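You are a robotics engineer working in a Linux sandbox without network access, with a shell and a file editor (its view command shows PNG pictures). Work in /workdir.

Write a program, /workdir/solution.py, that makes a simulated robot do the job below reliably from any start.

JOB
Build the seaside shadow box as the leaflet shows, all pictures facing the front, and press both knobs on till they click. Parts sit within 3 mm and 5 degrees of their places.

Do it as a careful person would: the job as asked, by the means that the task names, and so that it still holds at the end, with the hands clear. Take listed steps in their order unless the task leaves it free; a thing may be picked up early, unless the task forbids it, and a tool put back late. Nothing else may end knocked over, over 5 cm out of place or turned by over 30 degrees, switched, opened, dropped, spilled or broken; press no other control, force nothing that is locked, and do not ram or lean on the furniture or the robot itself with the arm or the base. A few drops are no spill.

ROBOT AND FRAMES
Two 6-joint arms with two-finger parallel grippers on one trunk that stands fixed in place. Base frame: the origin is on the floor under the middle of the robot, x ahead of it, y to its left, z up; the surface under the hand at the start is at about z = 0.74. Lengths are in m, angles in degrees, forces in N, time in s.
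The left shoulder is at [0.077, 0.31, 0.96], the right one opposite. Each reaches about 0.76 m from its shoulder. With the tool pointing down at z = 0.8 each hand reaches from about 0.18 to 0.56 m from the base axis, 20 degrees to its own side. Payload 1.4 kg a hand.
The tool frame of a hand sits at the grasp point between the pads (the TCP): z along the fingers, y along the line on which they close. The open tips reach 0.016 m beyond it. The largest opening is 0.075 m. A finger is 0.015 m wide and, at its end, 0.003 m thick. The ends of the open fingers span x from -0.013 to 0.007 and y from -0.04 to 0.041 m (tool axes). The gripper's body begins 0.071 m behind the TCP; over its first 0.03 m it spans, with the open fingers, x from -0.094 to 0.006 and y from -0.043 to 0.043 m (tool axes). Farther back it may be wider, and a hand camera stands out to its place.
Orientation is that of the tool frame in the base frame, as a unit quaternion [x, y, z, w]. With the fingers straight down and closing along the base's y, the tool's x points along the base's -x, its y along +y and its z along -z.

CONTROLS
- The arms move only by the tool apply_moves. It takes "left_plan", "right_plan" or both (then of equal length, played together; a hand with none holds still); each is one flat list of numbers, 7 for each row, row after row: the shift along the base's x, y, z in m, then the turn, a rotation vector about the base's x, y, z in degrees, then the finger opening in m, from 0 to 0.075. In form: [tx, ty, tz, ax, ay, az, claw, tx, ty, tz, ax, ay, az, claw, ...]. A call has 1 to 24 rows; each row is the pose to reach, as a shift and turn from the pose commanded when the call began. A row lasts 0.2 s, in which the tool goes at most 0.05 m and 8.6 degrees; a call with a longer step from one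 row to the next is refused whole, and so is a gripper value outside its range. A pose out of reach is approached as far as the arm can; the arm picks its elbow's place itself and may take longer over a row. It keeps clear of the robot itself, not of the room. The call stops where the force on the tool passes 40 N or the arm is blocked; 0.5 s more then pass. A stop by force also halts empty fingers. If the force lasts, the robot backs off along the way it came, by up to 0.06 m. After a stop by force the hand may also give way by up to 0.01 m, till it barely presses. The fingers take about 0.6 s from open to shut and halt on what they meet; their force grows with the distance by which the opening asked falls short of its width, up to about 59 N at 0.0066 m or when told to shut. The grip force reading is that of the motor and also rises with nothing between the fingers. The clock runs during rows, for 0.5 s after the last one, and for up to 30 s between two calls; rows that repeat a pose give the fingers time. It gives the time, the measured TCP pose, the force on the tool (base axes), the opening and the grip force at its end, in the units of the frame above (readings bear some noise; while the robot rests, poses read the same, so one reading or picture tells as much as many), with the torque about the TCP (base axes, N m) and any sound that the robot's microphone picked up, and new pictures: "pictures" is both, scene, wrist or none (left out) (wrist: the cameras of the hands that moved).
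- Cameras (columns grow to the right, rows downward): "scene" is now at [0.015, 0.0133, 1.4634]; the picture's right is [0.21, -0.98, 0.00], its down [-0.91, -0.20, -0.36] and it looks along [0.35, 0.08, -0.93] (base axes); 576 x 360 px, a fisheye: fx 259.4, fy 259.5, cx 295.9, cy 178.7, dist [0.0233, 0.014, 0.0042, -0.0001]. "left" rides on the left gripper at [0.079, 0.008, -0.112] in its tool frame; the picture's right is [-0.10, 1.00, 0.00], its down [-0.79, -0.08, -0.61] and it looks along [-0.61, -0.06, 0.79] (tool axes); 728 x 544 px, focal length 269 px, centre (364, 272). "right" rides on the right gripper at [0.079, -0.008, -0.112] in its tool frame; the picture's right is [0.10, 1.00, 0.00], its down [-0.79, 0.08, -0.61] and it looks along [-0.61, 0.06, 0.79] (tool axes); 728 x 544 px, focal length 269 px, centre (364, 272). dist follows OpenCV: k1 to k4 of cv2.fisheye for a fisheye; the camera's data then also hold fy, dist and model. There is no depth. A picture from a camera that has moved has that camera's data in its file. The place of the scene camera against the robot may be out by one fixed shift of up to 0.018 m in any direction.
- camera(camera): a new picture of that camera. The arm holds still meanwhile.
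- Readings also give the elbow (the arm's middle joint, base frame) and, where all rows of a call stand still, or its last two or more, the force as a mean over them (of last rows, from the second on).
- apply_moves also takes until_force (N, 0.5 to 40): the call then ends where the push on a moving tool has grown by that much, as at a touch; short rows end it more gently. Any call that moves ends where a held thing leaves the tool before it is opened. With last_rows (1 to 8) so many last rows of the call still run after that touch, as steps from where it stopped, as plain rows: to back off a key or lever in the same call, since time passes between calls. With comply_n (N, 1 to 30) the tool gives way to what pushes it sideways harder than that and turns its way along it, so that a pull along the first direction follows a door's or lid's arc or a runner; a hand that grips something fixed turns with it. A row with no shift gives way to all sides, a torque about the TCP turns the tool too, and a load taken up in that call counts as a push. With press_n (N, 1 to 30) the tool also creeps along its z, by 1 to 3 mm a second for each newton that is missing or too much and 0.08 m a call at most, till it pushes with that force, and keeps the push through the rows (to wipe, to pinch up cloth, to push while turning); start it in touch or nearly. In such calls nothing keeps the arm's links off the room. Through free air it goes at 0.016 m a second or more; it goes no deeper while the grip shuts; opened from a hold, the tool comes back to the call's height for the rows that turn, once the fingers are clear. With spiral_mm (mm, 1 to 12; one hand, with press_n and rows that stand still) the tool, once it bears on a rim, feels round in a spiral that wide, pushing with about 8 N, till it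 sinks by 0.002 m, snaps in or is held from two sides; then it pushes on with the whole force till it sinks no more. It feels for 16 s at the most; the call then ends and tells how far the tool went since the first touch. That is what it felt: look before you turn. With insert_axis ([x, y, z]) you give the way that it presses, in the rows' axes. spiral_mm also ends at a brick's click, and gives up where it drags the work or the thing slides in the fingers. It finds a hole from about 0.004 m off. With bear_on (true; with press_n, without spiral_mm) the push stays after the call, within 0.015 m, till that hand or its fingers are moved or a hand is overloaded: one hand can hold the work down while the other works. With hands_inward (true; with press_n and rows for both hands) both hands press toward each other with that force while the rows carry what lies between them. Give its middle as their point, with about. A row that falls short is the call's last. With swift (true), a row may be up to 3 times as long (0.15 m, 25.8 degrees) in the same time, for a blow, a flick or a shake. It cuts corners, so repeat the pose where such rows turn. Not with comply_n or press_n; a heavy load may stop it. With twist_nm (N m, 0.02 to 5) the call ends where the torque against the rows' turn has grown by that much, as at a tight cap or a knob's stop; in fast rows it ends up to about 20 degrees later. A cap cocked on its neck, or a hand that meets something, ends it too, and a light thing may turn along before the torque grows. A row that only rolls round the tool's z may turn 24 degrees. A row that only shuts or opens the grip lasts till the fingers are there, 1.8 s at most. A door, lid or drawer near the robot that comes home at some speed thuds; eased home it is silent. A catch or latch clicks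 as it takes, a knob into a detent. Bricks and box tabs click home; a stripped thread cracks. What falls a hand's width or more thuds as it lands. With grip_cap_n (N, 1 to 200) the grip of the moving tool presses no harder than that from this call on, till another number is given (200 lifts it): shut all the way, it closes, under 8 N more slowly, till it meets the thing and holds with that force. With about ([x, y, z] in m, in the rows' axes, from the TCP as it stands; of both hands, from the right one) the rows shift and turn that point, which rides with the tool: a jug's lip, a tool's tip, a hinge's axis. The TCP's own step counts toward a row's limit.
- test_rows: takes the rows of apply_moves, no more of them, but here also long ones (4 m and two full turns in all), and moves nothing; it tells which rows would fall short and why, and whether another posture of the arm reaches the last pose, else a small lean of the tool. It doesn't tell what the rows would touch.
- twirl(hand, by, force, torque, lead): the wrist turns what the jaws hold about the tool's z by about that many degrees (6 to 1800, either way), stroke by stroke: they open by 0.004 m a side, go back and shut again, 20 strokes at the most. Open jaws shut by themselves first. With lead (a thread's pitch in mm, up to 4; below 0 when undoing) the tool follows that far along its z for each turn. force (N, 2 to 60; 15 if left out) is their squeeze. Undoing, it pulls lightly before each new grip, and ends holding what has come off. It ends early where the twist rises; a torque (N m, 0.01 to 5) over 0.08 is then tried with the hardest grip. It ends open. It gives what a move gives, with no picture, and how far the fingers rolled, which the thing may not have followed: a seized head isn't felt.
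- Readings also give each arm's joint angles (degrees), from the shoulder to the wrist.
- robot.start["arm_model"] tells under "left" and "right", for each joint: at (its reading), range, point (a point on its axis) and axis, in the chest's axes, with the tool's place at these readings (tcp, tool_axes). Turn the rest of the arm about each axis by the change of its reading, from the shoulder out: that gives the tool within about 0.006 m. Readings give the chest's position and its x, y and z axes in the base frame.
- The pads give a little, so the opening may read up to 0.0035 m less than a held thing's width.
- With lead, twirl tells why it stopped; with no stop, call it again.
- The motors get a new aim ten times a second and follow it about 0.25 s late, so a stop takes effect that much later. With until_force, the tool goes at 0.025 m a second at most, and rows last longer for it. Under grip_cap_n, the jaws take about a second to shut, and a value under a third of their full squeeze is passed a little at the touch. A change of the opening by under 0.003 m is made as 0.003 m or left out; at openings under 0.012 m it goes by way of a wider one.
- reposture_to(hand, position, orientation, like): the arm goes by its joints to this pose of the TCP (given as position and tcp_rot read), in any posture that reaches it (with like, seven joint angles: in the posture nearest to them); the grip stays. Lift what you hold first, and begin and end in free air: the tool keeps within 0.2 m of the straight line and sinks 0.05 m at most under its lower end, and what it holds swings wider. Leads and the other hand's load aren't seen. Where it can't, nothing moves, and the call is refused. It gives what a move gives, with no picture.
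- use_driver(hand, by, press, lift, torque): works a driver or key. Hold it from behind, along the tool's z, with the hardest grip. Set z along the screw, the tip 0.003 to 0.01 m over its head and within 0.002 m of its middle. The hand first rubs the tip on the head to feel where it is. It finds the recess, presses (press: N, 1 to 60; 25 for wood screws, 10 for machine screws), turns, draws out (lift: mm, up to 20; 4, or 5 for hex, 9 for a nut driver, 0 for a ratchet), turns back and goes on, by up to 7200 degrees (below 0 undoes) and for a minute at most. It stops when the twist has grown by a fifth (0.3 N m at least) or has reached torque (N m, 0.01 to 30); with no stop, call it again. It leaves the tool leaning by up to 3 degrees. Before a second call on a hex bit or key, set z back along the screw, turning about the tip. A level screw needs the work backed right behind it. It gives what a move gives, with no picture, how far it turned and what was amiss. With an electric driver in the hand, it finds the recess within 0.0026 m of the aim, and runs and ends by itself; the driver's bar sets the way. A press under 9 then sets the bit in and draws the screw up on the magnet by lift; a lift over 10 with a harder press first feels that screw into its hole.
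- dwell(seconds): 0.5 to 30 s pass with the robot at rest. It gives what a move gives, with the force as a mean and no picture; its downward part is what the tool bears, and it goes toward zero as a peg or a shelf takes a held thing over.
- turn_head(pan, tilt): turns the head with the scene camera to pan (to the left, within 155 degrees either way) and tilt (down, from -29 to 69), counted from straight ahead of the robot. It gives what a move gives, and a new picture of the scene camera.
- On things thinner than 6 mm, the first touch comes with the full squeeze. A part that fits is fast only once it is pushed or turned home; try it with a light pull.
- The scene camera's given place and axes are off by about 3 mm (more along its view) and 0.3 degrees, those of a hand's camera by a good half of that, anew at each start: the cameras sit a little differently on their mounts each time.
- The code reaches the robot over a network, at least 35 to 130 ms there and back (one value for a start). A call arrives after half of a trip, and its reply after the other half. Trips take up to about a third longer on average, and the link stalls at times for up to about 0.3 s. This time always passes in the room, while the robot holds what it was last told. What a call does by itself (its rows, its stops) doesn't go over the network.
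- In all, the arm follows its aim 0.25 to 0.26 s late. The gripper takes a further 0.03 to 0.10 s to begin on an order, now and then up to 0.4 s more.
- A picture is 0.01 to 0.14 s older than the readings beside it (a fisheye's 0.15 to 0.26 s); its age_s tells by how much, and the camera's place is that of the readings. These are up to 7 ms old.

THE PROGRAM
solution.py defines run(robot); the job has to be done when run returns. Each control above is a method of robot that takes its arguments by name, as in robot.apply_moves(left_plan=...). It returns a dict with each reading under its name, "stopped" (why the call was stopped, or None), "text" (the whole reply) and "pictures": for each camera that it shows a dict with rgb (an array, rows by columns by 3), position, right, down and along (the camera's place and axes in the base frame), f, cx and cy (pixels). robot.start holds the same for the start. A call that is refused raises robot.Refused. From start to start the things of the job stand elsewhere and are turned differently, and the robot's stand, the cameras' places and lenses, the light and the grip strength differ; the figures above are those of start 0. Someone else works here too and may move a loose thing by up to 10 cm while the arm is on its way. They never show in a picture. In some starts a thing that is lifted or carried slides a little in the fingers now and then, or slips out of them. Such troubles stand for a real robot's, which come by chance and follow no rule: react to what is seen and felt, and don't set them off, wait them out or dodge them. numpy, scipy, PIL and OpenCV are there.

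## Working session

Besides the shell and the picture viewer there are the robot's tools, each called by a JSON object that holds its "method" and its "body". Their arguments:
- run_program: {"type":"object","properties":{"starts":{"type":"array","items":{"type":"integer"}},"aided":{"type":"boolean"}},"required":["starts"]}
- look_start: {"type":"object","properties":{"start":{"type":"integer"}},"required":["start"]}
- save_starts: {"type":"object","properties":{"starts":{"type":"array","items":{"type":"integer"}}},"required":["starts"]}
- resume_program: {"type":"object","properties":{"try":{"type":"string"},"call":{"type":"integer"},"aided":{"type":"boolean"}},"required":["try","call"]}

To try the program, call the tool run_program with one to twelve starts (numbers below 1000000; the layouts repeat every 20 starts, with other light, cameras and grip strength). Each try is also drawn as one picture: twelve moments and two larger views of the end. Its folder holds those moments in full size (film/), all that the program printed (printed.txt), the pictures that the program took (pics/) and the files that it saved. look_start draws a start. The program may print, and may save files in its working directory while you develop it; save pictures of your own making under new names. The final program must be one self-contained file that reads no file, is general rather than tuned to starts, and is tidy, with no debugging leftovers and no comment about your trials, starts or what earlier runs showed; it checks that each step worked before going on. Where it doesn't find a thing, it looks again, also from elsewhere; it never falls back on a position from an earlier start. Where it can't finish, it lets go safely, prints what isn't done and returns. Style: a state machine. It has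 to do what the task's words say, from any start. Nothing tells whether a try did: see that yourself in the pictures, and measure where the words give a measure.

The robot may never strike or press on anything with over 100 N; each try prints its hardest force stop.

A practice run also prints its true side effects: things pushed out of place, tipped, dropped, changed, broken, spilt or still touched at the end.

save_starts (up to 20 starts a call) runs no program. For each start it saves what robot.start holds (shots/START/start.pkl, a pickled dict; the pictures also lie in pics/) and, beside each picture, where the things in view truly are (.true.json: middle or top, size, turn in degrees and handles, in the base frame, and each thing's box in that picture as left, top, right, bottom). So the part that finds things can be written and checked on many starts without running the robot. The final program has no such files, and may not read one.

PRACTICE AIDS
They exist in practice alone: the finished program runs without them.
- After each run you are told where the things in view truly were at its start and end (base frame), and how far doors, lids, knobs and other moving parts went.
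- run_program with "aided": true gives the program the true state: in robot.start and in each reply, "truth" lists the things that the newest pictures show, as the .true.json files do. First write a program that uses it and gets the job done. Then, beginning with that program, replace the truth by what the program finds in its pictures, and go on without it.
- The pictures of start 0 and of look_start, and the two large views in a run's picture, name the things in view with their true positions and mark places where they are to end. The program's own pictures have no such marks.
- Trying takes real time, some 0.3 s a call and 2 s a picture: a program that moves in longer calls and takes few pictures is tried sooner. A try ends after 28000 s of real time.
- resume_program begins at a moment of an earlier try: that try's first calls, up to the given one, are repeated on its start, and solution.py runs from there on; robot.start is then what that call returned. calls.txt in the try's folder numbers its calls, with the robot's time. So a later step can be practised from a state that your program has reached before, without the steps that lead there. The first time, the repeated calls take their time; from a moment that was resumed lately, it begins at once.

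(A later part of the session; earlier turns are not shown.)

View /workdir/v/a.png

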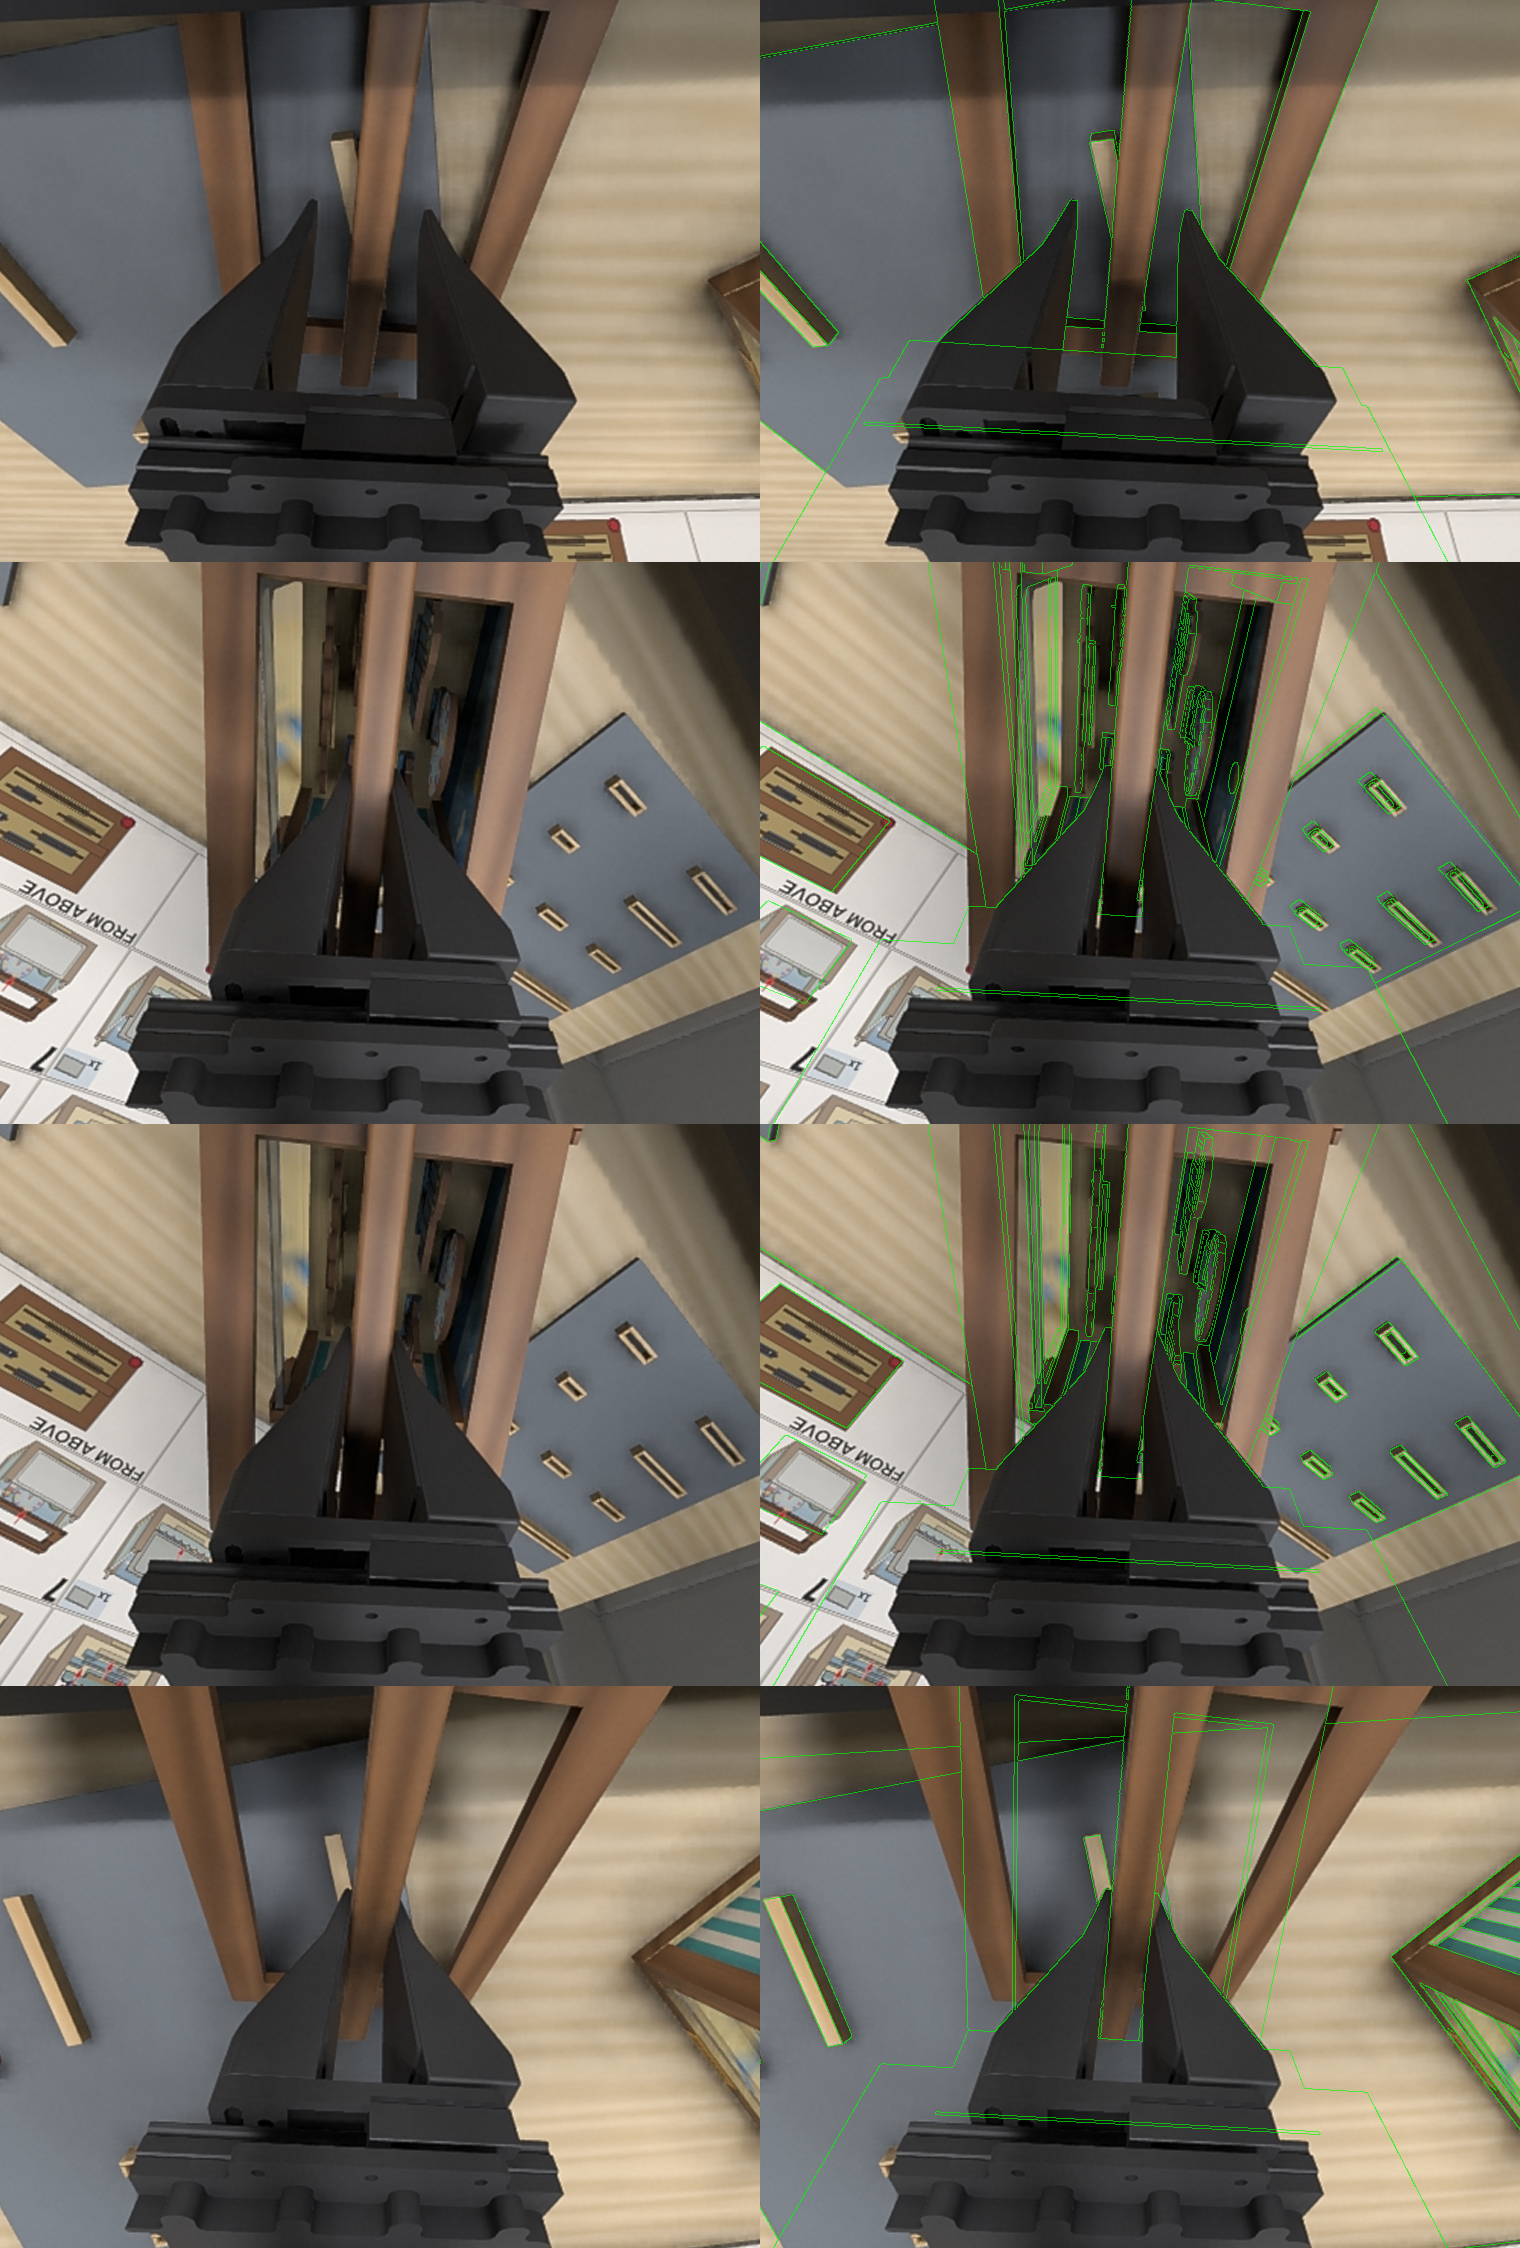

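```bash
cd /workdir && wc -l src/*.py && cat src/80_job.py
```

```text
     9 src/00_head.py
    93 src/10_geometry.py
    76 src/15_chain.py
   170 src/20_render.py
   204 src/30_track.py
   270 src/40_parts.py
   137 src/50_belief.py
   206 src/55_view.py
   282 src/60_arm.py
   178 src/65_kit.py
   346 src/70_plan.py
    78 src/72_fitting.py
   280 src/75_crew.py
   386 src/80_job.py
  2715 total
# ---------------------------------------------------------------------------
# The job, as a state machine: each state does one step and returns the next
# ---------------------------------------------------------------------------
class Job(Crew):
    """Builds the parts in, one after the other."""
    PECKS = ((0, 0), (0, 0), (0, 1.2), (0, -1.2), (2, 0), (-2, 0))
    MOST_STATES, MOST_TROUBLES, MOST_LEAN, CAGE = 60, 5, 3 * MM, 2.2 * MM

    def __init__(self, robot):
        super().__init__(robot)
        self.todo, self.borrowed, self.eyes, self.pinched = list(self.kit.parts), {}, [], []
        self.states = self.troubles = self.misses = self.clicks = self.shifts = 0
        self.part = self.grip = self.lift = self.fitting = self.mover = self.goal = None
        self.stand, self.shaken = np.eye(4), False

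    def run(self):
        state = self.survey
        while state is not None:
            self.states += 1
            try:
                state = state()
            except (Trouble, self.robot.Refused) as trouble:
                print(f"Trouble: {trouble}.")
                self.troubles += 1
                state = self.recover if self.troubles <= self.MOST_TROUBLES + 2 else self.give_up

    def spent(self):
        """Whether the present part has taken too many steps, or has given too much trouble."""
        return self.states > self.MOST_STATES or self.troubles > self.MOST_TROUBLES

    def clicked(self):
        """Whether a click has been heard since the present part was picked up."""
        return self.fitting.arm.clicks > self.clicks

    def leaning(self):
        """The cutouts that lean in their sockets."""
        return [part for part in self.kit.cutouts
                if part not in self.todo and part.height * np.radians(tilt(part.local)) > self.MOST_LEAN]

    def survey(self):
        """Finds everything with the scene camera; what stays hidden is sought with the hands' cameras."""
        kit = self.kit
        self.park(*self.arms.values())
        known = [thing for thing in kit.things() if thing.parent is None and thing is not kit.leaflet]
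        for view in self.views():
            if known:
                for thing in known:
                    self.belief.loosen(thing, flat(2, 0.1 if thing in kit.knobs else 1))
                matches = self.study(view, known[0])
                kit.unknown += [thing for thing in known if not matches[thing].seen]
                known = []
            kit.seek_unknown(view)
            if not kit.unknown:
                return self.choose if self.plan.homes else self.calibrate
        raise Trouble("not in sight: " + ", ".join(thing.name for thing in kit.unknown))

    def calibrate(self):
        """Each hand looks at its board and at the box, which tells how its joints are off."""
        boards = self.kit.boards
        for arm in reversed(self.arms.values()):
            self.park(self.other(arm))
            for thing in (boards[arm.side], self.kit.box):
                if self.visit(arm, self.plan.overlooks(arm, thing.pose()[:3, 3])):
                    self.find_fingers(arm, self.sight(arm, thing))
        self.plan.homes = {board: board.pose() for board in boards.values()}
        return self.choose

    def choose(self):
        """Decides what has to be done before the next part can be built in."""
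        if self.held():
            part = self.held()
            fits = np.isfinite(self.plan.seat_option(part, part.local, BRUSH)[0])
            return self.put_back if self.spent() or self.misses > 1 else self.carry if fits else self.make_way
        if self.spent():
            return self.give_up
        if not self.todo:
            return self.tidy
        if any(self.pinched.count(part) < 3 for part in self.leaning()):
            return self.straighten
        if self.shifts < 5 and not within(self.kit.box.pose(), self.stand, 0.015, 8):
            return self.arrange
        if self.shaken and self.todo[0] in (self.kit.parts[len(self.kit.cutouts)], self.kit.lid):
            return self.review
        return self.prepare

    def arrange(self):
        """Sends the box to where all the remaining parts can be built in, unless it stands well enough."""
        box = self.kit.box
        inertia = 3 + 2 * self.shifts + len(self.kit.with_riders(box))
        self.stand, self.mover, self.goal = box.pose(), box, self.plan.box_goal(self.todo, inertia)
        if self.goal is None:
            return self.choose
        self.shifts += 1
        return self.drag

    def prepare(self):
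        """Chooses the grip for the next part. Its board is drawn nearer first if it is hard to reach."""
        part = self.part = self.todo[0]
        if np.isinf(self.plan.pick_costs(part, 6.5).min()):
            self.mover, self.goal = part.board, self.plan.board_goal(part.board, self.todo)
            if self.goal is not None:
                return self.drag
            if np.isinf(self.plan.pick_costs(part).min()):
                raise Trouble(f"the {part.name} cannot be reached")
        choice = self.plan.grip_for(part)
        if choice is None:
            return self.make_way
        self.grip, self.lift = choice
        return self.pick

    def make_way(self):
        """Sends the box to another place, since the next part cannot be built in where it stands."""
        self.mover, self.goal = self.kit.box, self.plan.box_goal(self.todo)
        if self.goal is not None:
            return self.drag
        if self.held():
            return self.put_back
        raise Trouble(f"there is no place for the box at which the {self.todo[0].name} goes in")

    def drag(self):
        """Slides the box or a board over the table toward its goal."""
        thing, belief = self.mover, self.belief
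        passengers = [part for part in self.kit.loose() if self.kit.lies_on(thing, part.pose()[:3, 3])]
        if thing is self.kit.box:
            self.shaken = True
        else:
            self.borrowed.setdefault(thing, thing.pose())
        with belief.riding(passengers, thing):
            haul = self.plan.haul(thing, self.plan.track(thing, self.goal))
            if haul is None:
                raise Trouble(f"the {thing.name} cannot be gripped")
            arm, grip, thickness, count = haul
            self.park(self.other(arm))
            if not self.take_hold(arm, thing, grip, 0.035, thickness, thickness + PICK_GAP):
                return self.choose
            track, held = self.plan.track(thing, self.goal)[:count], inverse(thing.pose()) @ arm.pose()
            try:
                arm.tow(track, held, thing.mesh.footprint())
            finally:
                belief.put(thing, None, levelled(arm.pose() @ inverse(held)), flat(6, 4))
        arm.jaws(thickness + PICK_GAP)
        arm.rise(0.035)
        self.sight(arm, thing)
        return self.choose

    def pick(self):
        """Takes a part and lifts it clear. One that already stands in its seat is only set right."""
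        part, kit = self.part, self.kit
        arm, base = self.arms[part.side], part.parent
        opening = self.plan.opening(part, part.pose() @ self.grip, self.lift)
        if not self.take_hold(arm, part, self.grip, self.lift, part.thickness, opening):
            return self.choose
        if base is None:
            part.holder = inverse(part.board.pose()) @ part.pose()
        if base is kit.box:
            seat = min((part.seat @ turned for turned in part.turns), key=lambda T: gap(T, part.local)[1])
            self.fitting, self.eyes = Fitting(arm, part, base, seat, part.entry, self.lift), [arm]
        self.todo, self.misses = [part] + [other for other in self.todo if other is not part], 0
        self.belief.attach(part, arm.tool)
        self.loosen_in_hand(part, (0.3, 3, 0.3), (3, 0.5, 3))
        centred = sigmas(0.15, (2, 0, 3) if part in kit.knobs else (1, 0, 0.2))
        self.belief.steer(part, inverse(self.grip), inverse(part.local) @ shift(*PINCH), slice(1, 6, 2), centred)
        if base is kit.box:
            return self.insert
        self.clicks = arm.clicks
        arm.rise(part.depth + 0.018, pace=0.004)
        self.belief.loosen(part.board, flat(1, 0.5))
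        self.check_grip(arm, part)
        return self.choose

    def check_grip(self, arm, part):
        if not arm.holds(part.thickness):
            raise Trouble(f"the {part.name} has slipped out of the fingers")

    def carry(self):
        """Brings the part above its seat."""
        part = self.held()
        arm = self.arms[part.side]
        _, seat, hover = self.plan.seat_option(part, part.local, BRUSH)
        fitting = self.fitting = Fitting(arm, part, self.kit.box, seat, part.entry, hover)
        heights = np.arange(hover, (PIN_TOP + 14) * MM - seat[2, 3], 0.005)
        fitting.hover = max([z for z in heights if arm.solve(fitting.aim(z))[1] > 4], default=hover)
        if self.hover_over(fitting) and np.isfinite(self.plan.seat_option(part, part.local, BRUSH)[0]):
            return self.insert
        return self.choose

    def put_back(self):
        """Brings the part above the place from which it was taken."""
        part = self.held()
        self.fitting = Fitting(self.arms[part.side], part, part.board, part.holder, part.depth, part.depth + 0.03)
        return self.insert if self.hover_over(self.fitting) or self.hover_over(self.fitting) else self.give_up

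    def hover_over(self, fitting):
        """Takes the part to where its way down starts and sees how it is held. Tells whether that place still holds."""
        arm, part = fitting.arm, fitting.part
        aimed = fitting.aim(fitting.hover)
        self.travel(arm, shift(z=0.004) @ aimed)
        self.check_grip(arm, part)
        self.sight(arm, fitting.base)
        if not within(fitting.aim(fitting.hover), aimed, 0.015, 6):
            return False
        aside = 0.3 if part in self.kit.knobs else 1.5
        self.loosen_in_hand(part, (aside, 0.05, aside), (0.3, 4, 0.1))
        self.belief.loosen(part, sigmas((0, 0, 4), 0))
        self.eyes = [self.other(arm), arm]
        if not (part.upright and self.post_watcher(fitting)):
            self.eyes = [arm]
            self.park(self.other(arm))
            self.check(fitting, self.eyes)
        return within(fitting.aim(fitting.hover), aimed, 0.015, 6)

    def insert(self):
        """Lines the part up just above its socket, grooves or pins, and lowers it home."""
        fitting = self.fitting
        arm, part = fitting.arm, fitting.part
        for offset in self.PECKS:
            if not fitting.engaged():
                fitting.approach()
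                for _ in range(3):
                    arm.settle(fitting.aim(fitting.entry + 5 * MM), fitting.foot(), sigmas((2, 2, 2.5), 1.5), 3)
                    error = fitting.errors()
                    self.check_grip(arm, part)
                    self.check(fitting, self.eyes)
                    if np.abs(fitting.errors() - error).max() < 3 * MM:
                        break
                fitting.enter(offset)
            fitting.lower(offset)
            self.check_grip(arm, part)
            if fitting.guided() and fitting.height() < 0.02:
                return self.release
            self.belief.loosen(fitting.base, flat(1, 0.5))
            self.loosen_in_hand(part, (0.5, 0.1, 0.5), (0.7, 1.5, 0.2))
            self.check(fitting, self.eyes)
            if fitting.seated():
                return self.press if part in self.kit.knobs and fitting.base is self.kit.box else self.release
        if fitting.engaged():
            return self.release
        self.misses += 1
        raise Trouble(f"the {part.name} does not go in")

    def press(self):
        """Presses the held knob on. Without a click it is let go only if it is well down on its pin."""
        fitting = self.fitting
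        self.bear_down(fitting.arm.pose(), fitting.foot())
        if not self.clicked() and fitting.height() > 2.5 * MM:
            fitting.approach()
            self.misses += 1
            raise Trouble(f"the {fitting.part.name} has not gone onto its pin")
        return self.release

    def poke(self):
        """Presses a knob that has not clicked yet with the closed fingertips."""
        arm, knob = self.fitting.arm, self.fitting.part
        hand = pose(matrix=arm.pose()[:3, :3]) @ shift(*-PINCH)

        def above(height):
            return shift(*apply(knob.pose(), (0, 0, knob.height + height))) @ hand

        arm.jaws(0.0)
        for height in (7 * MM, 3 * MM):
            self.check(self.fitting, [arm])
            arm.settle(above(height), PINCH, sigmas(1, 1.5), 4)
        self.bear_down(above(0), PINCH)
        arm.rise(0.02, pace=0.006)
        arm.jaws(knob.thickness + PICK_GAP)
        if not self.clicked():
            raise Trouble(f"the {knob.name} does not click")
        return self.inspect

    def bear_down(self, goal, point):
        """Presses harder and harder until there is a click."""
        arm = self.fitting.arm
        for newtons in (3, 8, 13, 18, 22, 26):
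            if not self.clicked():
                arm.push(goal, point, newtons)
        arm.push(goal, point, 1)
        arm.relax()

    def release(self):
        """Lets go of the part and draws back. A cutout is first guided upright between barely opened fingers."""
        fitting = self.fitting
        arm, part, height = fitting.arm, fitting.part, max(fitting.height(), 0)
        lift = max(self.lift, fitting.hover if fitting.entry < 0.02 else 0)
        if part in self.kit.cutouts:
            fitting.square()
            arm.jaws(part.thickness + self.CAGE)
            self.look(arm, fitting.base, part)
            arm.settle(fitting.aim(0), PINCH, sigmas((3, 0.5, 3), 3), 3)
        arm.jaws(self.plan.opening(part, arm.pose(), lift))
        self.belief.put(part, fitting.base, shift(z=height / 2) @ fitting.seat,
                        sigmas((0.5, 0.5, 1.5 + height / MM / 2), (1.5, 1, 0.7)))
        self.belief.loosen(fitting.base, flat(1, 0.5))
        self.shaken = True
        arm.rise(lift, pace=0.006)
        return self.inspect

    def inspect(self):
        """Checks that the part sits in its place."""
        fitting, kit = self.fitting, self.kit
        part = fitting.part
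        if part in kit.knobs and self.clicked():
            return self.tick_off(fitting.seat)
        matches = self.check(fitting, self.eyes)
        if any(match.missing for match in matches) and not any(match.clear for match in matches):
            self.belief.loosen(part, sigmas((1, 1, 10), (2, 3, 1)))
            if not any(match.seen for match in self.check(fitting, self.eyes)):
                if part in kit.knobs:
                    self.belief.attach(part, None)
                    kit.unknown.append(part)
                raise Trouble(f"the {part.name} is not seen in its place")
        if fitting.base is not kit.box:
            if not part.upright:
                self.belief.attach(part, None)
            return self.choose
        if part in kit.knobs and fitting.engaged():
            return self.poke
        lean = np.degrees(rotation_vector(inverse(fitting.seat) @ part.local)[0]) if part in kit.cutouts else 0
        standing = fitting.seat @ turn("x", np.clip(lean, -5, 5))
        if not within(part.local, standing, 2.5 * MM, 4):
            raise Trouble(f"the {part.name} does not sit right")
        return self.tick_off(standing)

    def tick_off(self, place):
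        """The present part is done; it has this pose in the box."""
        self.belief.put(self.fitting.part, self.kit.box, place, IN_SLOT)
        self.todo.remove(self.fitting.part)
        self.states = self.troubles = 0
        return self.choose

    def review(self):
        """Looks down into the box to see which cutouts lean. The box's place is then weighed anew."""
        arm, box = self.arms[self.todo[0].side], self.kit.box
        self.shaken, self.stand = False, np.eye(4)
        self.park(self.other(arm))
        if self.visit(arm, self.plan.overlooks(arm, box.pose()[:3, 3], 0.24, 1.0)):
            view = self.sight(arm, box)
            for cutout in self.kit.cutouts:
                self.fit_lean(view, cutout)
        return self.choose

    def straighten(self):
        """Chooses a grip with which to stand a leaning cutout upright again, if the fingers can get at it."""
        self.part = min(self.leaning(), key=self.pinched.count)
        self.pinched.append(self.part)
        cost, self.grip, self.lift = min(self.plan.pick_options(self.part, grips=self.part.crowns), key=by_first)
        return self.pick if np.isfinite(cost) else self.choose

    def tidy(self):
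        """Pushes back a board that was pulled far from its place, and draws the hands away."""
        for board, home in self.borrowed.items():
            if gap(board.pose(), home)[0] > 0.035:
                self.mover, self.goal = board, home
                return self.drag
        self.park(*self.arms.values())
        print("The shadow box is built, and both knobs have clicked.")
        for part in self.leaning():
            print(f"Not done: the {part.name} still leans in its socket.")

    def recover(self):
        """Gets the hands clear after a step went wrong, so that the table can be looked over anew."""
        for arm in self.arms.values():
            part = self.load(arm)
            arm.jaws(arm.opening)
            if part and arm.holds(part.thickness):
                if self.fitting and self.fitting.part is part and self.fitting.engaged():
                    return self.give_up if self.spent() else self.insert
            else:
                self.let_go(arm)
                self.kit.unknown += [part] if part else []
            self.back_off(arm)
        return self.choose if self.spent() else self.survey

    def give_up(self):
        """Sets down what is held, draws the hands away, and tells what is not done."""
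        for arm in self.free_first(self.arms.values()) * 2:
            with contextlib.suppress(Trouble, self.robot.Refused):
                if self.load(arm):
                    self.creep(arm, -0.005, lambda clearance: clearance < 4 * MM)
                self.let_go(arm)
                self.back_off(arm)
                self.park(arm)
        print("Not done: " + (", ".join(part.name for part in self.todo) or "pushing the board back") + ".")


def run(robot):
    Job(robot).run()
```

```bash
cd /workdir && cat src/75_crew.py src/72_fitting.py
```

```text
# ---------------------------------------------------------------------------
# Both arms together: looking at things, getting to them, taking hold of them
# ---------------------------------------------------------------------------
class Crew:
    """The arms, the cameras, and what is believed of the things on the table."""

    def __init__(self, robot):
        self.robot, self.belief = robot, Belief()
        self.arms = {side: Arm(robot, self.belief, side) for side in ("left", "right")}
        self.head = self.belief.add(Thing("head camera", None, None, np.eye(4)), sigmas(10, 0.3))
        self.kit = Kit(self.belief)
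        self.plan = Planner(self.kit, self.arms)

    def other(self, arm):
        return next(other for other in self.arms.values() if other is not arm)

    def load(self, arm):
        return next((part for part in self.kit.parts if part.parent is arm.tool), None)

    def held(self):
        """The part that is in either hand, if any."""
        return next(filter(None, map(self.load, self.arms.values())), None)

    def free_first(self, arms):
        return sorted(arms, key=lambda arm: self.load(arm) is not None)

    def screens(self):
        return [item for arm in self.arms.values() for item in arm.items() + arm.links()] + [TRUNK]

    def snap(self, arm):
        """A new view from a hand's camera."""
        shot = self.robot.camera(camera=arm.side)["pictures"][arm.side]
        arm.joints.read(camera_pose(shot) @ inverse(arm.mount))
        return View(self.belief, hand_picture(shot), arm.camera, self.screens)

    def overview(self, pan, tilt):
        """A new view from the scene camera."""
        picture, place = overhead_picture(self.robot.turn_head(pan=pan, tilt=tilt)["pictures"]["scene"])
        self.belief.put(self.head, None, place, sigmas(10, 0.3))
        return View(self.belief, picture, self.head)

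    def views(self):
        """Views of the whole table: from the head at several gazes, then from each free hand."""
        for gaze in ((0, 58), (15, 62), (-15, 62), (0, 48)):
            yield self.overview(*gaze)
        for arm in self.arms.values():
            for y in (0.3, 0.05):
                if not self.load(arm) and self.visit(arm, self.plan.overlooks(arm, (0.4, y * arm.outward, TABLE_Z))):
                    yield self.snap(arm)
            self.park(arm)

    def study(self, view, anchor, without=None):
        """Fits the belief to the things that stand on the table, the anchor first. Gives each one's Match."""
        things, unused = self.kit.things(), (without, self.kit.leaflet, self.kit.pane, self.held())
        aside = [thing for thing in things if thing in unused]
        return view.study([anchor] + [thing for thing in things if thing not in (anchor, *aside)], aside)

    def locate(self, view, anchor, without=None):
        """Studies a hand camera's view. Gives a merit: 0 if the anchor is not in it, over 1 if all matches well.

        If things match poorly, the hand may be farther off than was thought, or the anchor may have been moved.
        """
        before = self.belief.state()
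        best = 0, before
        for attempt in range(3):
            self.belief.restore(before)
            if attempt == 1:
                self.belief.loosen(view.camera.parent, sigmas(5, 1.5))
            if attempt == 2 and not self.kit.seek(view, anchor, anchor.pose()[:3, 3], 0.12):
                break
            matches = self.study(view, anchor, without)
            merit = matches[anchor].seen * (matches[anchor].share + overall(matches) - 0.1 * attempt)
            best = max(best, (merit, self.belief.state()), key=by_first)
            if matches[anchor].clear and overall(matches) >= 0.5:
                break
        self.belief.restore(best[1])
        return best[0]

    def look(self, arm, anchor, without=None):
        """A studied view from a hand's camera, and whether the anchor is in it.

        A picture that surprises may show the arm still on its way, so it is taken again at rest.
        """
        before, expected = self.belief.state(), inverse(arm.pose()) @ anchor.pose()
        view = self.snap(arm)
        merit = self.locate(view, anchor, without)
        if merit < 0.95 or not within(inverse(arm.pose()) @ anchor.pose(), expected, 0.01, 3):
            self.belief.restore(before)
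            arm.wait()
            view = self.snap(arm)
            merit = self.locate(view, anchor, without)
        return view, merit > 0

    def spot(self, view, part):
        """Fits one part to a view, and gives its Match. A loose part is searched for if it has been moved."""
        others = [thing for thing in self.kit.things() if thing is not part]
        if part.parent is None:
            self.belief.loosen(part, flat(1.5, 0.1 if part in self.kit.knobs else 1))
            match = view.study([part], others, axis=np.array([0, 0, 1.0]))[part]
            if not match.clear and self.kit.seek(view, part, part.pose()[:3, 3], 0.12):
                match = view.study([part], others)[part]
            return match
        own = view.camera is self.arms[part.side].camera
        if part is self.kit.pane and own:
            return Match()
        if part is self.held() and part.upright:
            return view.study([part], others, 0)[part] if own else self.spot_held(view, part, others)
        match = view.study([part], others, None, (part.parent if part is self.held() else part).pose()[:3, 1])[part]
        if match.count and not match.clear and part in self.kit.cutouts and part.parent is self.kit.box:
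            return self.fit_lean(view, part) or match
        return match

    def spot_held(self, view, plate, others):
        """Fits a plate in the other hand to a view. If it matches poorly, it may have slid down between the pads."""
        before, axis = self.belief.state(), plate.parent.pose()[:3, 1]
        best = 0, Match(), before
        for slide in (None, 0, 4 * MM, 8 * MM, 12 * MM):
            self.belief.restore(before)
            plate.local = plate.local @ shift(z=-(slide or 0))
            match = view.study([plate], others, None if slide is None else 0, axis)[plate]
            flush = abs(plate.local[1, 1]) > np.cos(np.radians(3.5))
            if match.seen and flush and (match.clear or not slide):
                best = max(best, (match.share - 0.1 * bool(slide), match, self.belief.state()), key=by_first)
            if best[0] > 0.72:
                break
        self.belief.restore(best[2])
        return best[1]

    def fit_lean(self, view, cutout):
        """Fits a cutout that may stand upright in its socket, lean on a wall of it, or be wedged in it.

        Gives its Match if that is a clear one.
        """
        others = [thing for thing in self.kit.things() if thing is not cutout]
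        before = self.belief.state()
        best = 0, None, before
        for angles in ((0, 2.5, -2.5, 5, -5), (8, -8, 11, -11, 14, -14)):
            for angle in angles * (best[0] == 0):
                self.belief.restore(before)
                self.belief.put(cutout, self.kit.box, cutout.seat @ turn("x", angle), IN_SLOT)
                self.belief.loosen(cutout, sigmas((0, 0.1, 0.2), 0) * max(abs(angle) - 5, 0))
                match = view.study([cutout], others, 0)[cutout]
                merit = match.share * match.clear - 0.03 * (angle != 0)
                best = max(best, (merit, match, self.belief.state()), key=by_first)
        self.belief.restore(best[2])
        return best[1]

    def sight(self, arm, thing):
        """Looks at a thing, or at what it stands in, and makes sure that it is there."""
        base = thing.parent or thing
        if base in self.kit.parts:
            view, _ = self.look(arm, self.kit.nearest(base.pose()[:3, 3]), base)
            found = self.spot(view, base).seen
        else:
            view, found = self.look(arm, base)
        if not found:
            raise Trouble(f"the {thing.name} is not in sight")
        return view

    def find_fingers(self, arm, view):
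        """Fits the camera's place on the hand to the outline of the open fingers."""
        arm.tool.mesh = arm.fingers()
        close_up = View(self.belief, view.picture, arm.camera, lambda: arm.items()[2:])
        return close_up.study([arm.tool], self.kit.things(), doubt=3)[arm.tool].seen

    def reach(self, arm, goal, opening=None):
        """Takes a hand to a pose if there is a way that is clear of the room and of the other arm. Tells whether."""
        part, other = self.load(arm), self.other(arm)
        if within(arm.pose(), goal, 0.001, 0.3) and opening in (None, arm.opening):
            return True
        probes = with_load(part, part.local) if part else hand_probes(max(arm.opening, opening or 0))
        company = other.balls(other.joints.angles)
        room = min(0.04, apart(arm.balls(arm.joints.angles), company) - 0.005)
        if apart(arm.balls(arm.solve(goal)[0]), company) > room:
            for path in itertools.islice(arm.routes(goal, self.plan.obstacles(arm, [part]), probes), 12):
                if all(apart(arm.balls(angles), company) > room for angles in path):
                    arm.drive(path, opening=opening, rest=2)
                    return True
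        return False

    def visit(self, arm, goals):
        """Takes a hand to the first of some poses that it can reach. Tells whether there was one."""
        return any(self.reach(arm, goal) for goal in itertools.islice(goals, 6))

    def parked(self, arm):
        return gap(arm.pose(), arm.berth)[0] < 0.04

    def park(self, *arms):
        """Draws arms back beside their shoulders. An arm that bars the way is drawn back too."""
        for arm in self.free_first(arms) + self.free_first(self.arms.values()) * 2:
            if not self.parked(arm) and not all(map(self.parked, arms)):
                self.reach(arm, arm.berth)
        if not all(map(self.parked, arms)):
            raise Trouble("there is no clear way back for the hands")

    def travel(self, arm, goal, opening=None):
        """Takes a hand to a pose; the other arm is parked if it is in the way."""
        if not self.reach(arm, goal, opening):
            self.park(self.other(arm))
            if not self.reach(arm, goal, opening):
                raise Trouble(f"there is no clear way for the {arm.side} hand")

    def creep(self, arm, step, enough):
        """Moves a hand straight up or down, as far as it reaches, till the clearance round it is enough."""
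        part, height = self.load(arm), 0
        probes = with_load(part, part.local) if part else hand_probes(arm.opening)
        obstacles = self.plan.obstacles(arm, [part])
        while abs(height) < 0.3 and not enough(obstacles.clearance(shift(z=height) @ arm.pose(), probes)):
            if arm.solve(shift(z=height + step) @ arm.pose())[1] < 1:
                break
            height += step
        if height:
            arm.rise(height, pace=0.005)

    def back_off(self, arm):
        if not self.parked(arm):
            self.creep(arm, 0.01, lambda clearance: clearance > 0.02)

    def let_go(self, arm):
        if arm.opening == 0:
            arm.jaws(arm.width + 0.012)
        if self.load(arm):
            self.belief.attach(self.load(arm), None)

    def take_hold(self, arm, thing, grip, lift, thickness, opening):
        """Closes the hand on a thing at a grip in its frame. Gives False if the thing has moved away meanwhile."""
        aimed = thing.pose() @ grip
        self.travel(arm, shift(z=lift) @ aimed, opening)
        self.sight(arm, thing)
        if not within(thing.pose() @ grip, aimed, 0.012, 8):
            return False
        aimed, across = thing.pose() @ grip, (opening - thickness) / MM / 9
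        arm.settle(shift(z=lift) @ aimed, PINCH, sigmas((3, across, 6), 1.5), 4)
        arm.glide([shift(z=0.002) @ aimed], pace=0.006)
        if arm.error(aimed, PINCH)[0][2] < -0.011:
            arm.rise(lift)
            raise Trouble(f"the fingers have come down on something by the {thing.name}")
        self.sight(arm, thing)
        if not within(thing.pose() @ grip, aimed, 0.006, 6):
            arm.rise(lift)
            return False
        for higher in (0, 2.5 * MM):
            arm.settle(shift(z=higher) @ thing.pose() @ grip, PINCH, sigmas((1.5, 0.7, 1.5), (1.0, 1.5, 0.7)), 6)
            arm.jaws(0.0)
            if arm.holds(thickness):
                return True
            closed = arm.width
            arm.jaws(opening)
            self.sight(arm, thing)
            if closed < thickness or not within(thing.pose() @ grip, aimed, 0.006, 6):
                break
        raise Trouble(f"the fingers closed to {closed / MM:.1f} mm on the {thing.name}")

    def loosen_in_hand(self, part, mm, degrees):
        """The held part may have slid in the fingers by so much, along and about the tool's axes."""
        self.belief.loosen(part, sigmas(mm, degrees), inverse(part.local) @ shift(*PINCH))

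    def post_watcher(self, fitting):
        """Brings the free hand's camera to where it sees the face of the held plate. Tells whether it does."""
        watcher = self.other(fitting.arm)
        posts = iter(self.plan.lookouts(watcher, fitting.arm, fitting.part, fitting.aim(0)))
        for _ in range(3):
            if self.visit(watcher, posts):
                view, found = self.look(watcher, fitting.base)
                if found and self.spot(view, fitting.part).seen:
                    return True
        return False

    def check(self, fitting, eyes):
        """Looks at a part and its base with the cameras of some arms. Gives the part's Match in each picture."""
        matches = []
        for arm in eyes:
            view, found = self.look(arm, fitting.base, fitting.part)
            if found:
                matches.append(self.spot(view, fitting.part))
        if not matches:
            raise Trouble(f"the {fitting.base.name} is not in sight")
        return matches


# ---------------------------------------------------------------------------
# Lowering a held part into a slot or onto pins
# ---------------------------------------------------------------------------
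class Fitting:
    """A held part's way down to a seat on a base. It meets the base at the height entry and starts at hover."""
    # Presses, each as newtons down and newtons of sway, for a part that is caught at the mouth or farther in.
    AT_MOUTH = ((2, 0.6), (2, 1.3), (3, 2.0), (4, 2.4))
    INSIDE = (None, (3, 0.0), (5, 1.0), (8, 1.5), (11, 1.5))
    MOUTH, GIVE = 4.5 * MM, 0.25 * MM

    def __init__(self, arm, part, base, seat, entry, hover):
        self.arm, self.part, self.base, self.seat, self.entry, self.hover = arm, part, base, seat, entry, hover

    def aim(self, height, offset=(0, 0)):
        """The tool's pose that holds the part that high above the seat, and so many mm beside it."""
        return shift(z=height) @ self.base.pose() @ self.seat @ at(*offset) @ inverse(self.part.local)

    def foot(self):
        return self.part.local[:3, 3]

    def errors(self):
        """How far each corner of the part's sole is from its place."""
        return apply(inverse(self.base.pose() @ self.seat) @ self.part.pose(), self.part.sole) - self.part.sole

    def height(self):
        return self.errors()[:, 2].mean()

    def astray(self):
        return np.abs(self.errors()[:, :2]).max()

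    def guided(self):
        """Whether a panel is so far down between the posts that it runs in their grooves."""
        return self.entry > 0.05 and self.height() < self.entry - 0.03

    def engaged(self):
        return self.guided() or (self.errors()[:, 2].max() < self.entry - self.MOUTH and self.astray() < 3.5 * MM)

    def seated(self):
        return self.engaged() and self.height() < self.part.short

    def approach(self):
        """Brings the part to just above the mouth, from below or from above."""
        arm, near = self.arm, self.entry + 6 * MM
        if self.height() < near:
            arm.rise(near - self.errors()[:, 2].min(), pace=0.005)
        else:
            arm.settle(self.aim(self.hover), self.foot(), sigmas((2, 2, 6), 1.5), 3)
            arm.glide([self.aim(near)], pace=0.006)

    def enter(self, offset):
        """Lines the part up finely and sets it into the mouth."""
        self.arm.settle(self.aim(self.entry + 4 * MM, offset), self.foot(), self.part.tolerance, 6)
        self.arm.step_to(self.aim(self.entry - 3 * MM, offset), self.foot(), self.part.tolerance, free=False)

    def lower(self, offset):
        """Lowers the part step by step. Where it catches it is pressed, gently at first, and worked about."""
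        lowest, stalls = self.height(), 0
        while lowest > 0.5 * MM and (self.guided() or self.astray() < 5 * MM):
            inside = lowest < self.entry - self.MOUTH
            presses = self.INSIDE[:2 if lowest < self.part.short + 0.5 * MM else None] if inside else self.AT_MOUTH
            if stalls >= len(presses):
                break
            if presses[stalls]:
                self.arm.push(self.aim(lowest, (0, 0) if inside else offset), self.foot(), *presses[stalls])
                reached = self.height() + self.GIVE * presses[stalls][0]
            else:
                goal = self.aim(lowest - (0.015 if lowest > 0.018 else 0.006))
                self.arm.step_to(goal, self.foot(), self.part.tolerance * (1, 1, 0.4, 1, 1, 1), free=False)
                reached = self.height()
            lowest, stalls = (reached, 0) if reached < lowest - 1.5 * MM else (lowest, stalls + 1)
        self.arm.relax()

    def square(self):
        """Stands a seated plate upright in the play of its socket, by turning it about its foot."""
        beside = self.part.pose()[:3, 3] - (self.base.pose() @ self.seat)[:3, 3]
        self.arm.settle(shift(*beside) @ self.aim(0), self.foot(), sigmas(3, (1.5, 3, 3)), 3, free=False)
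```

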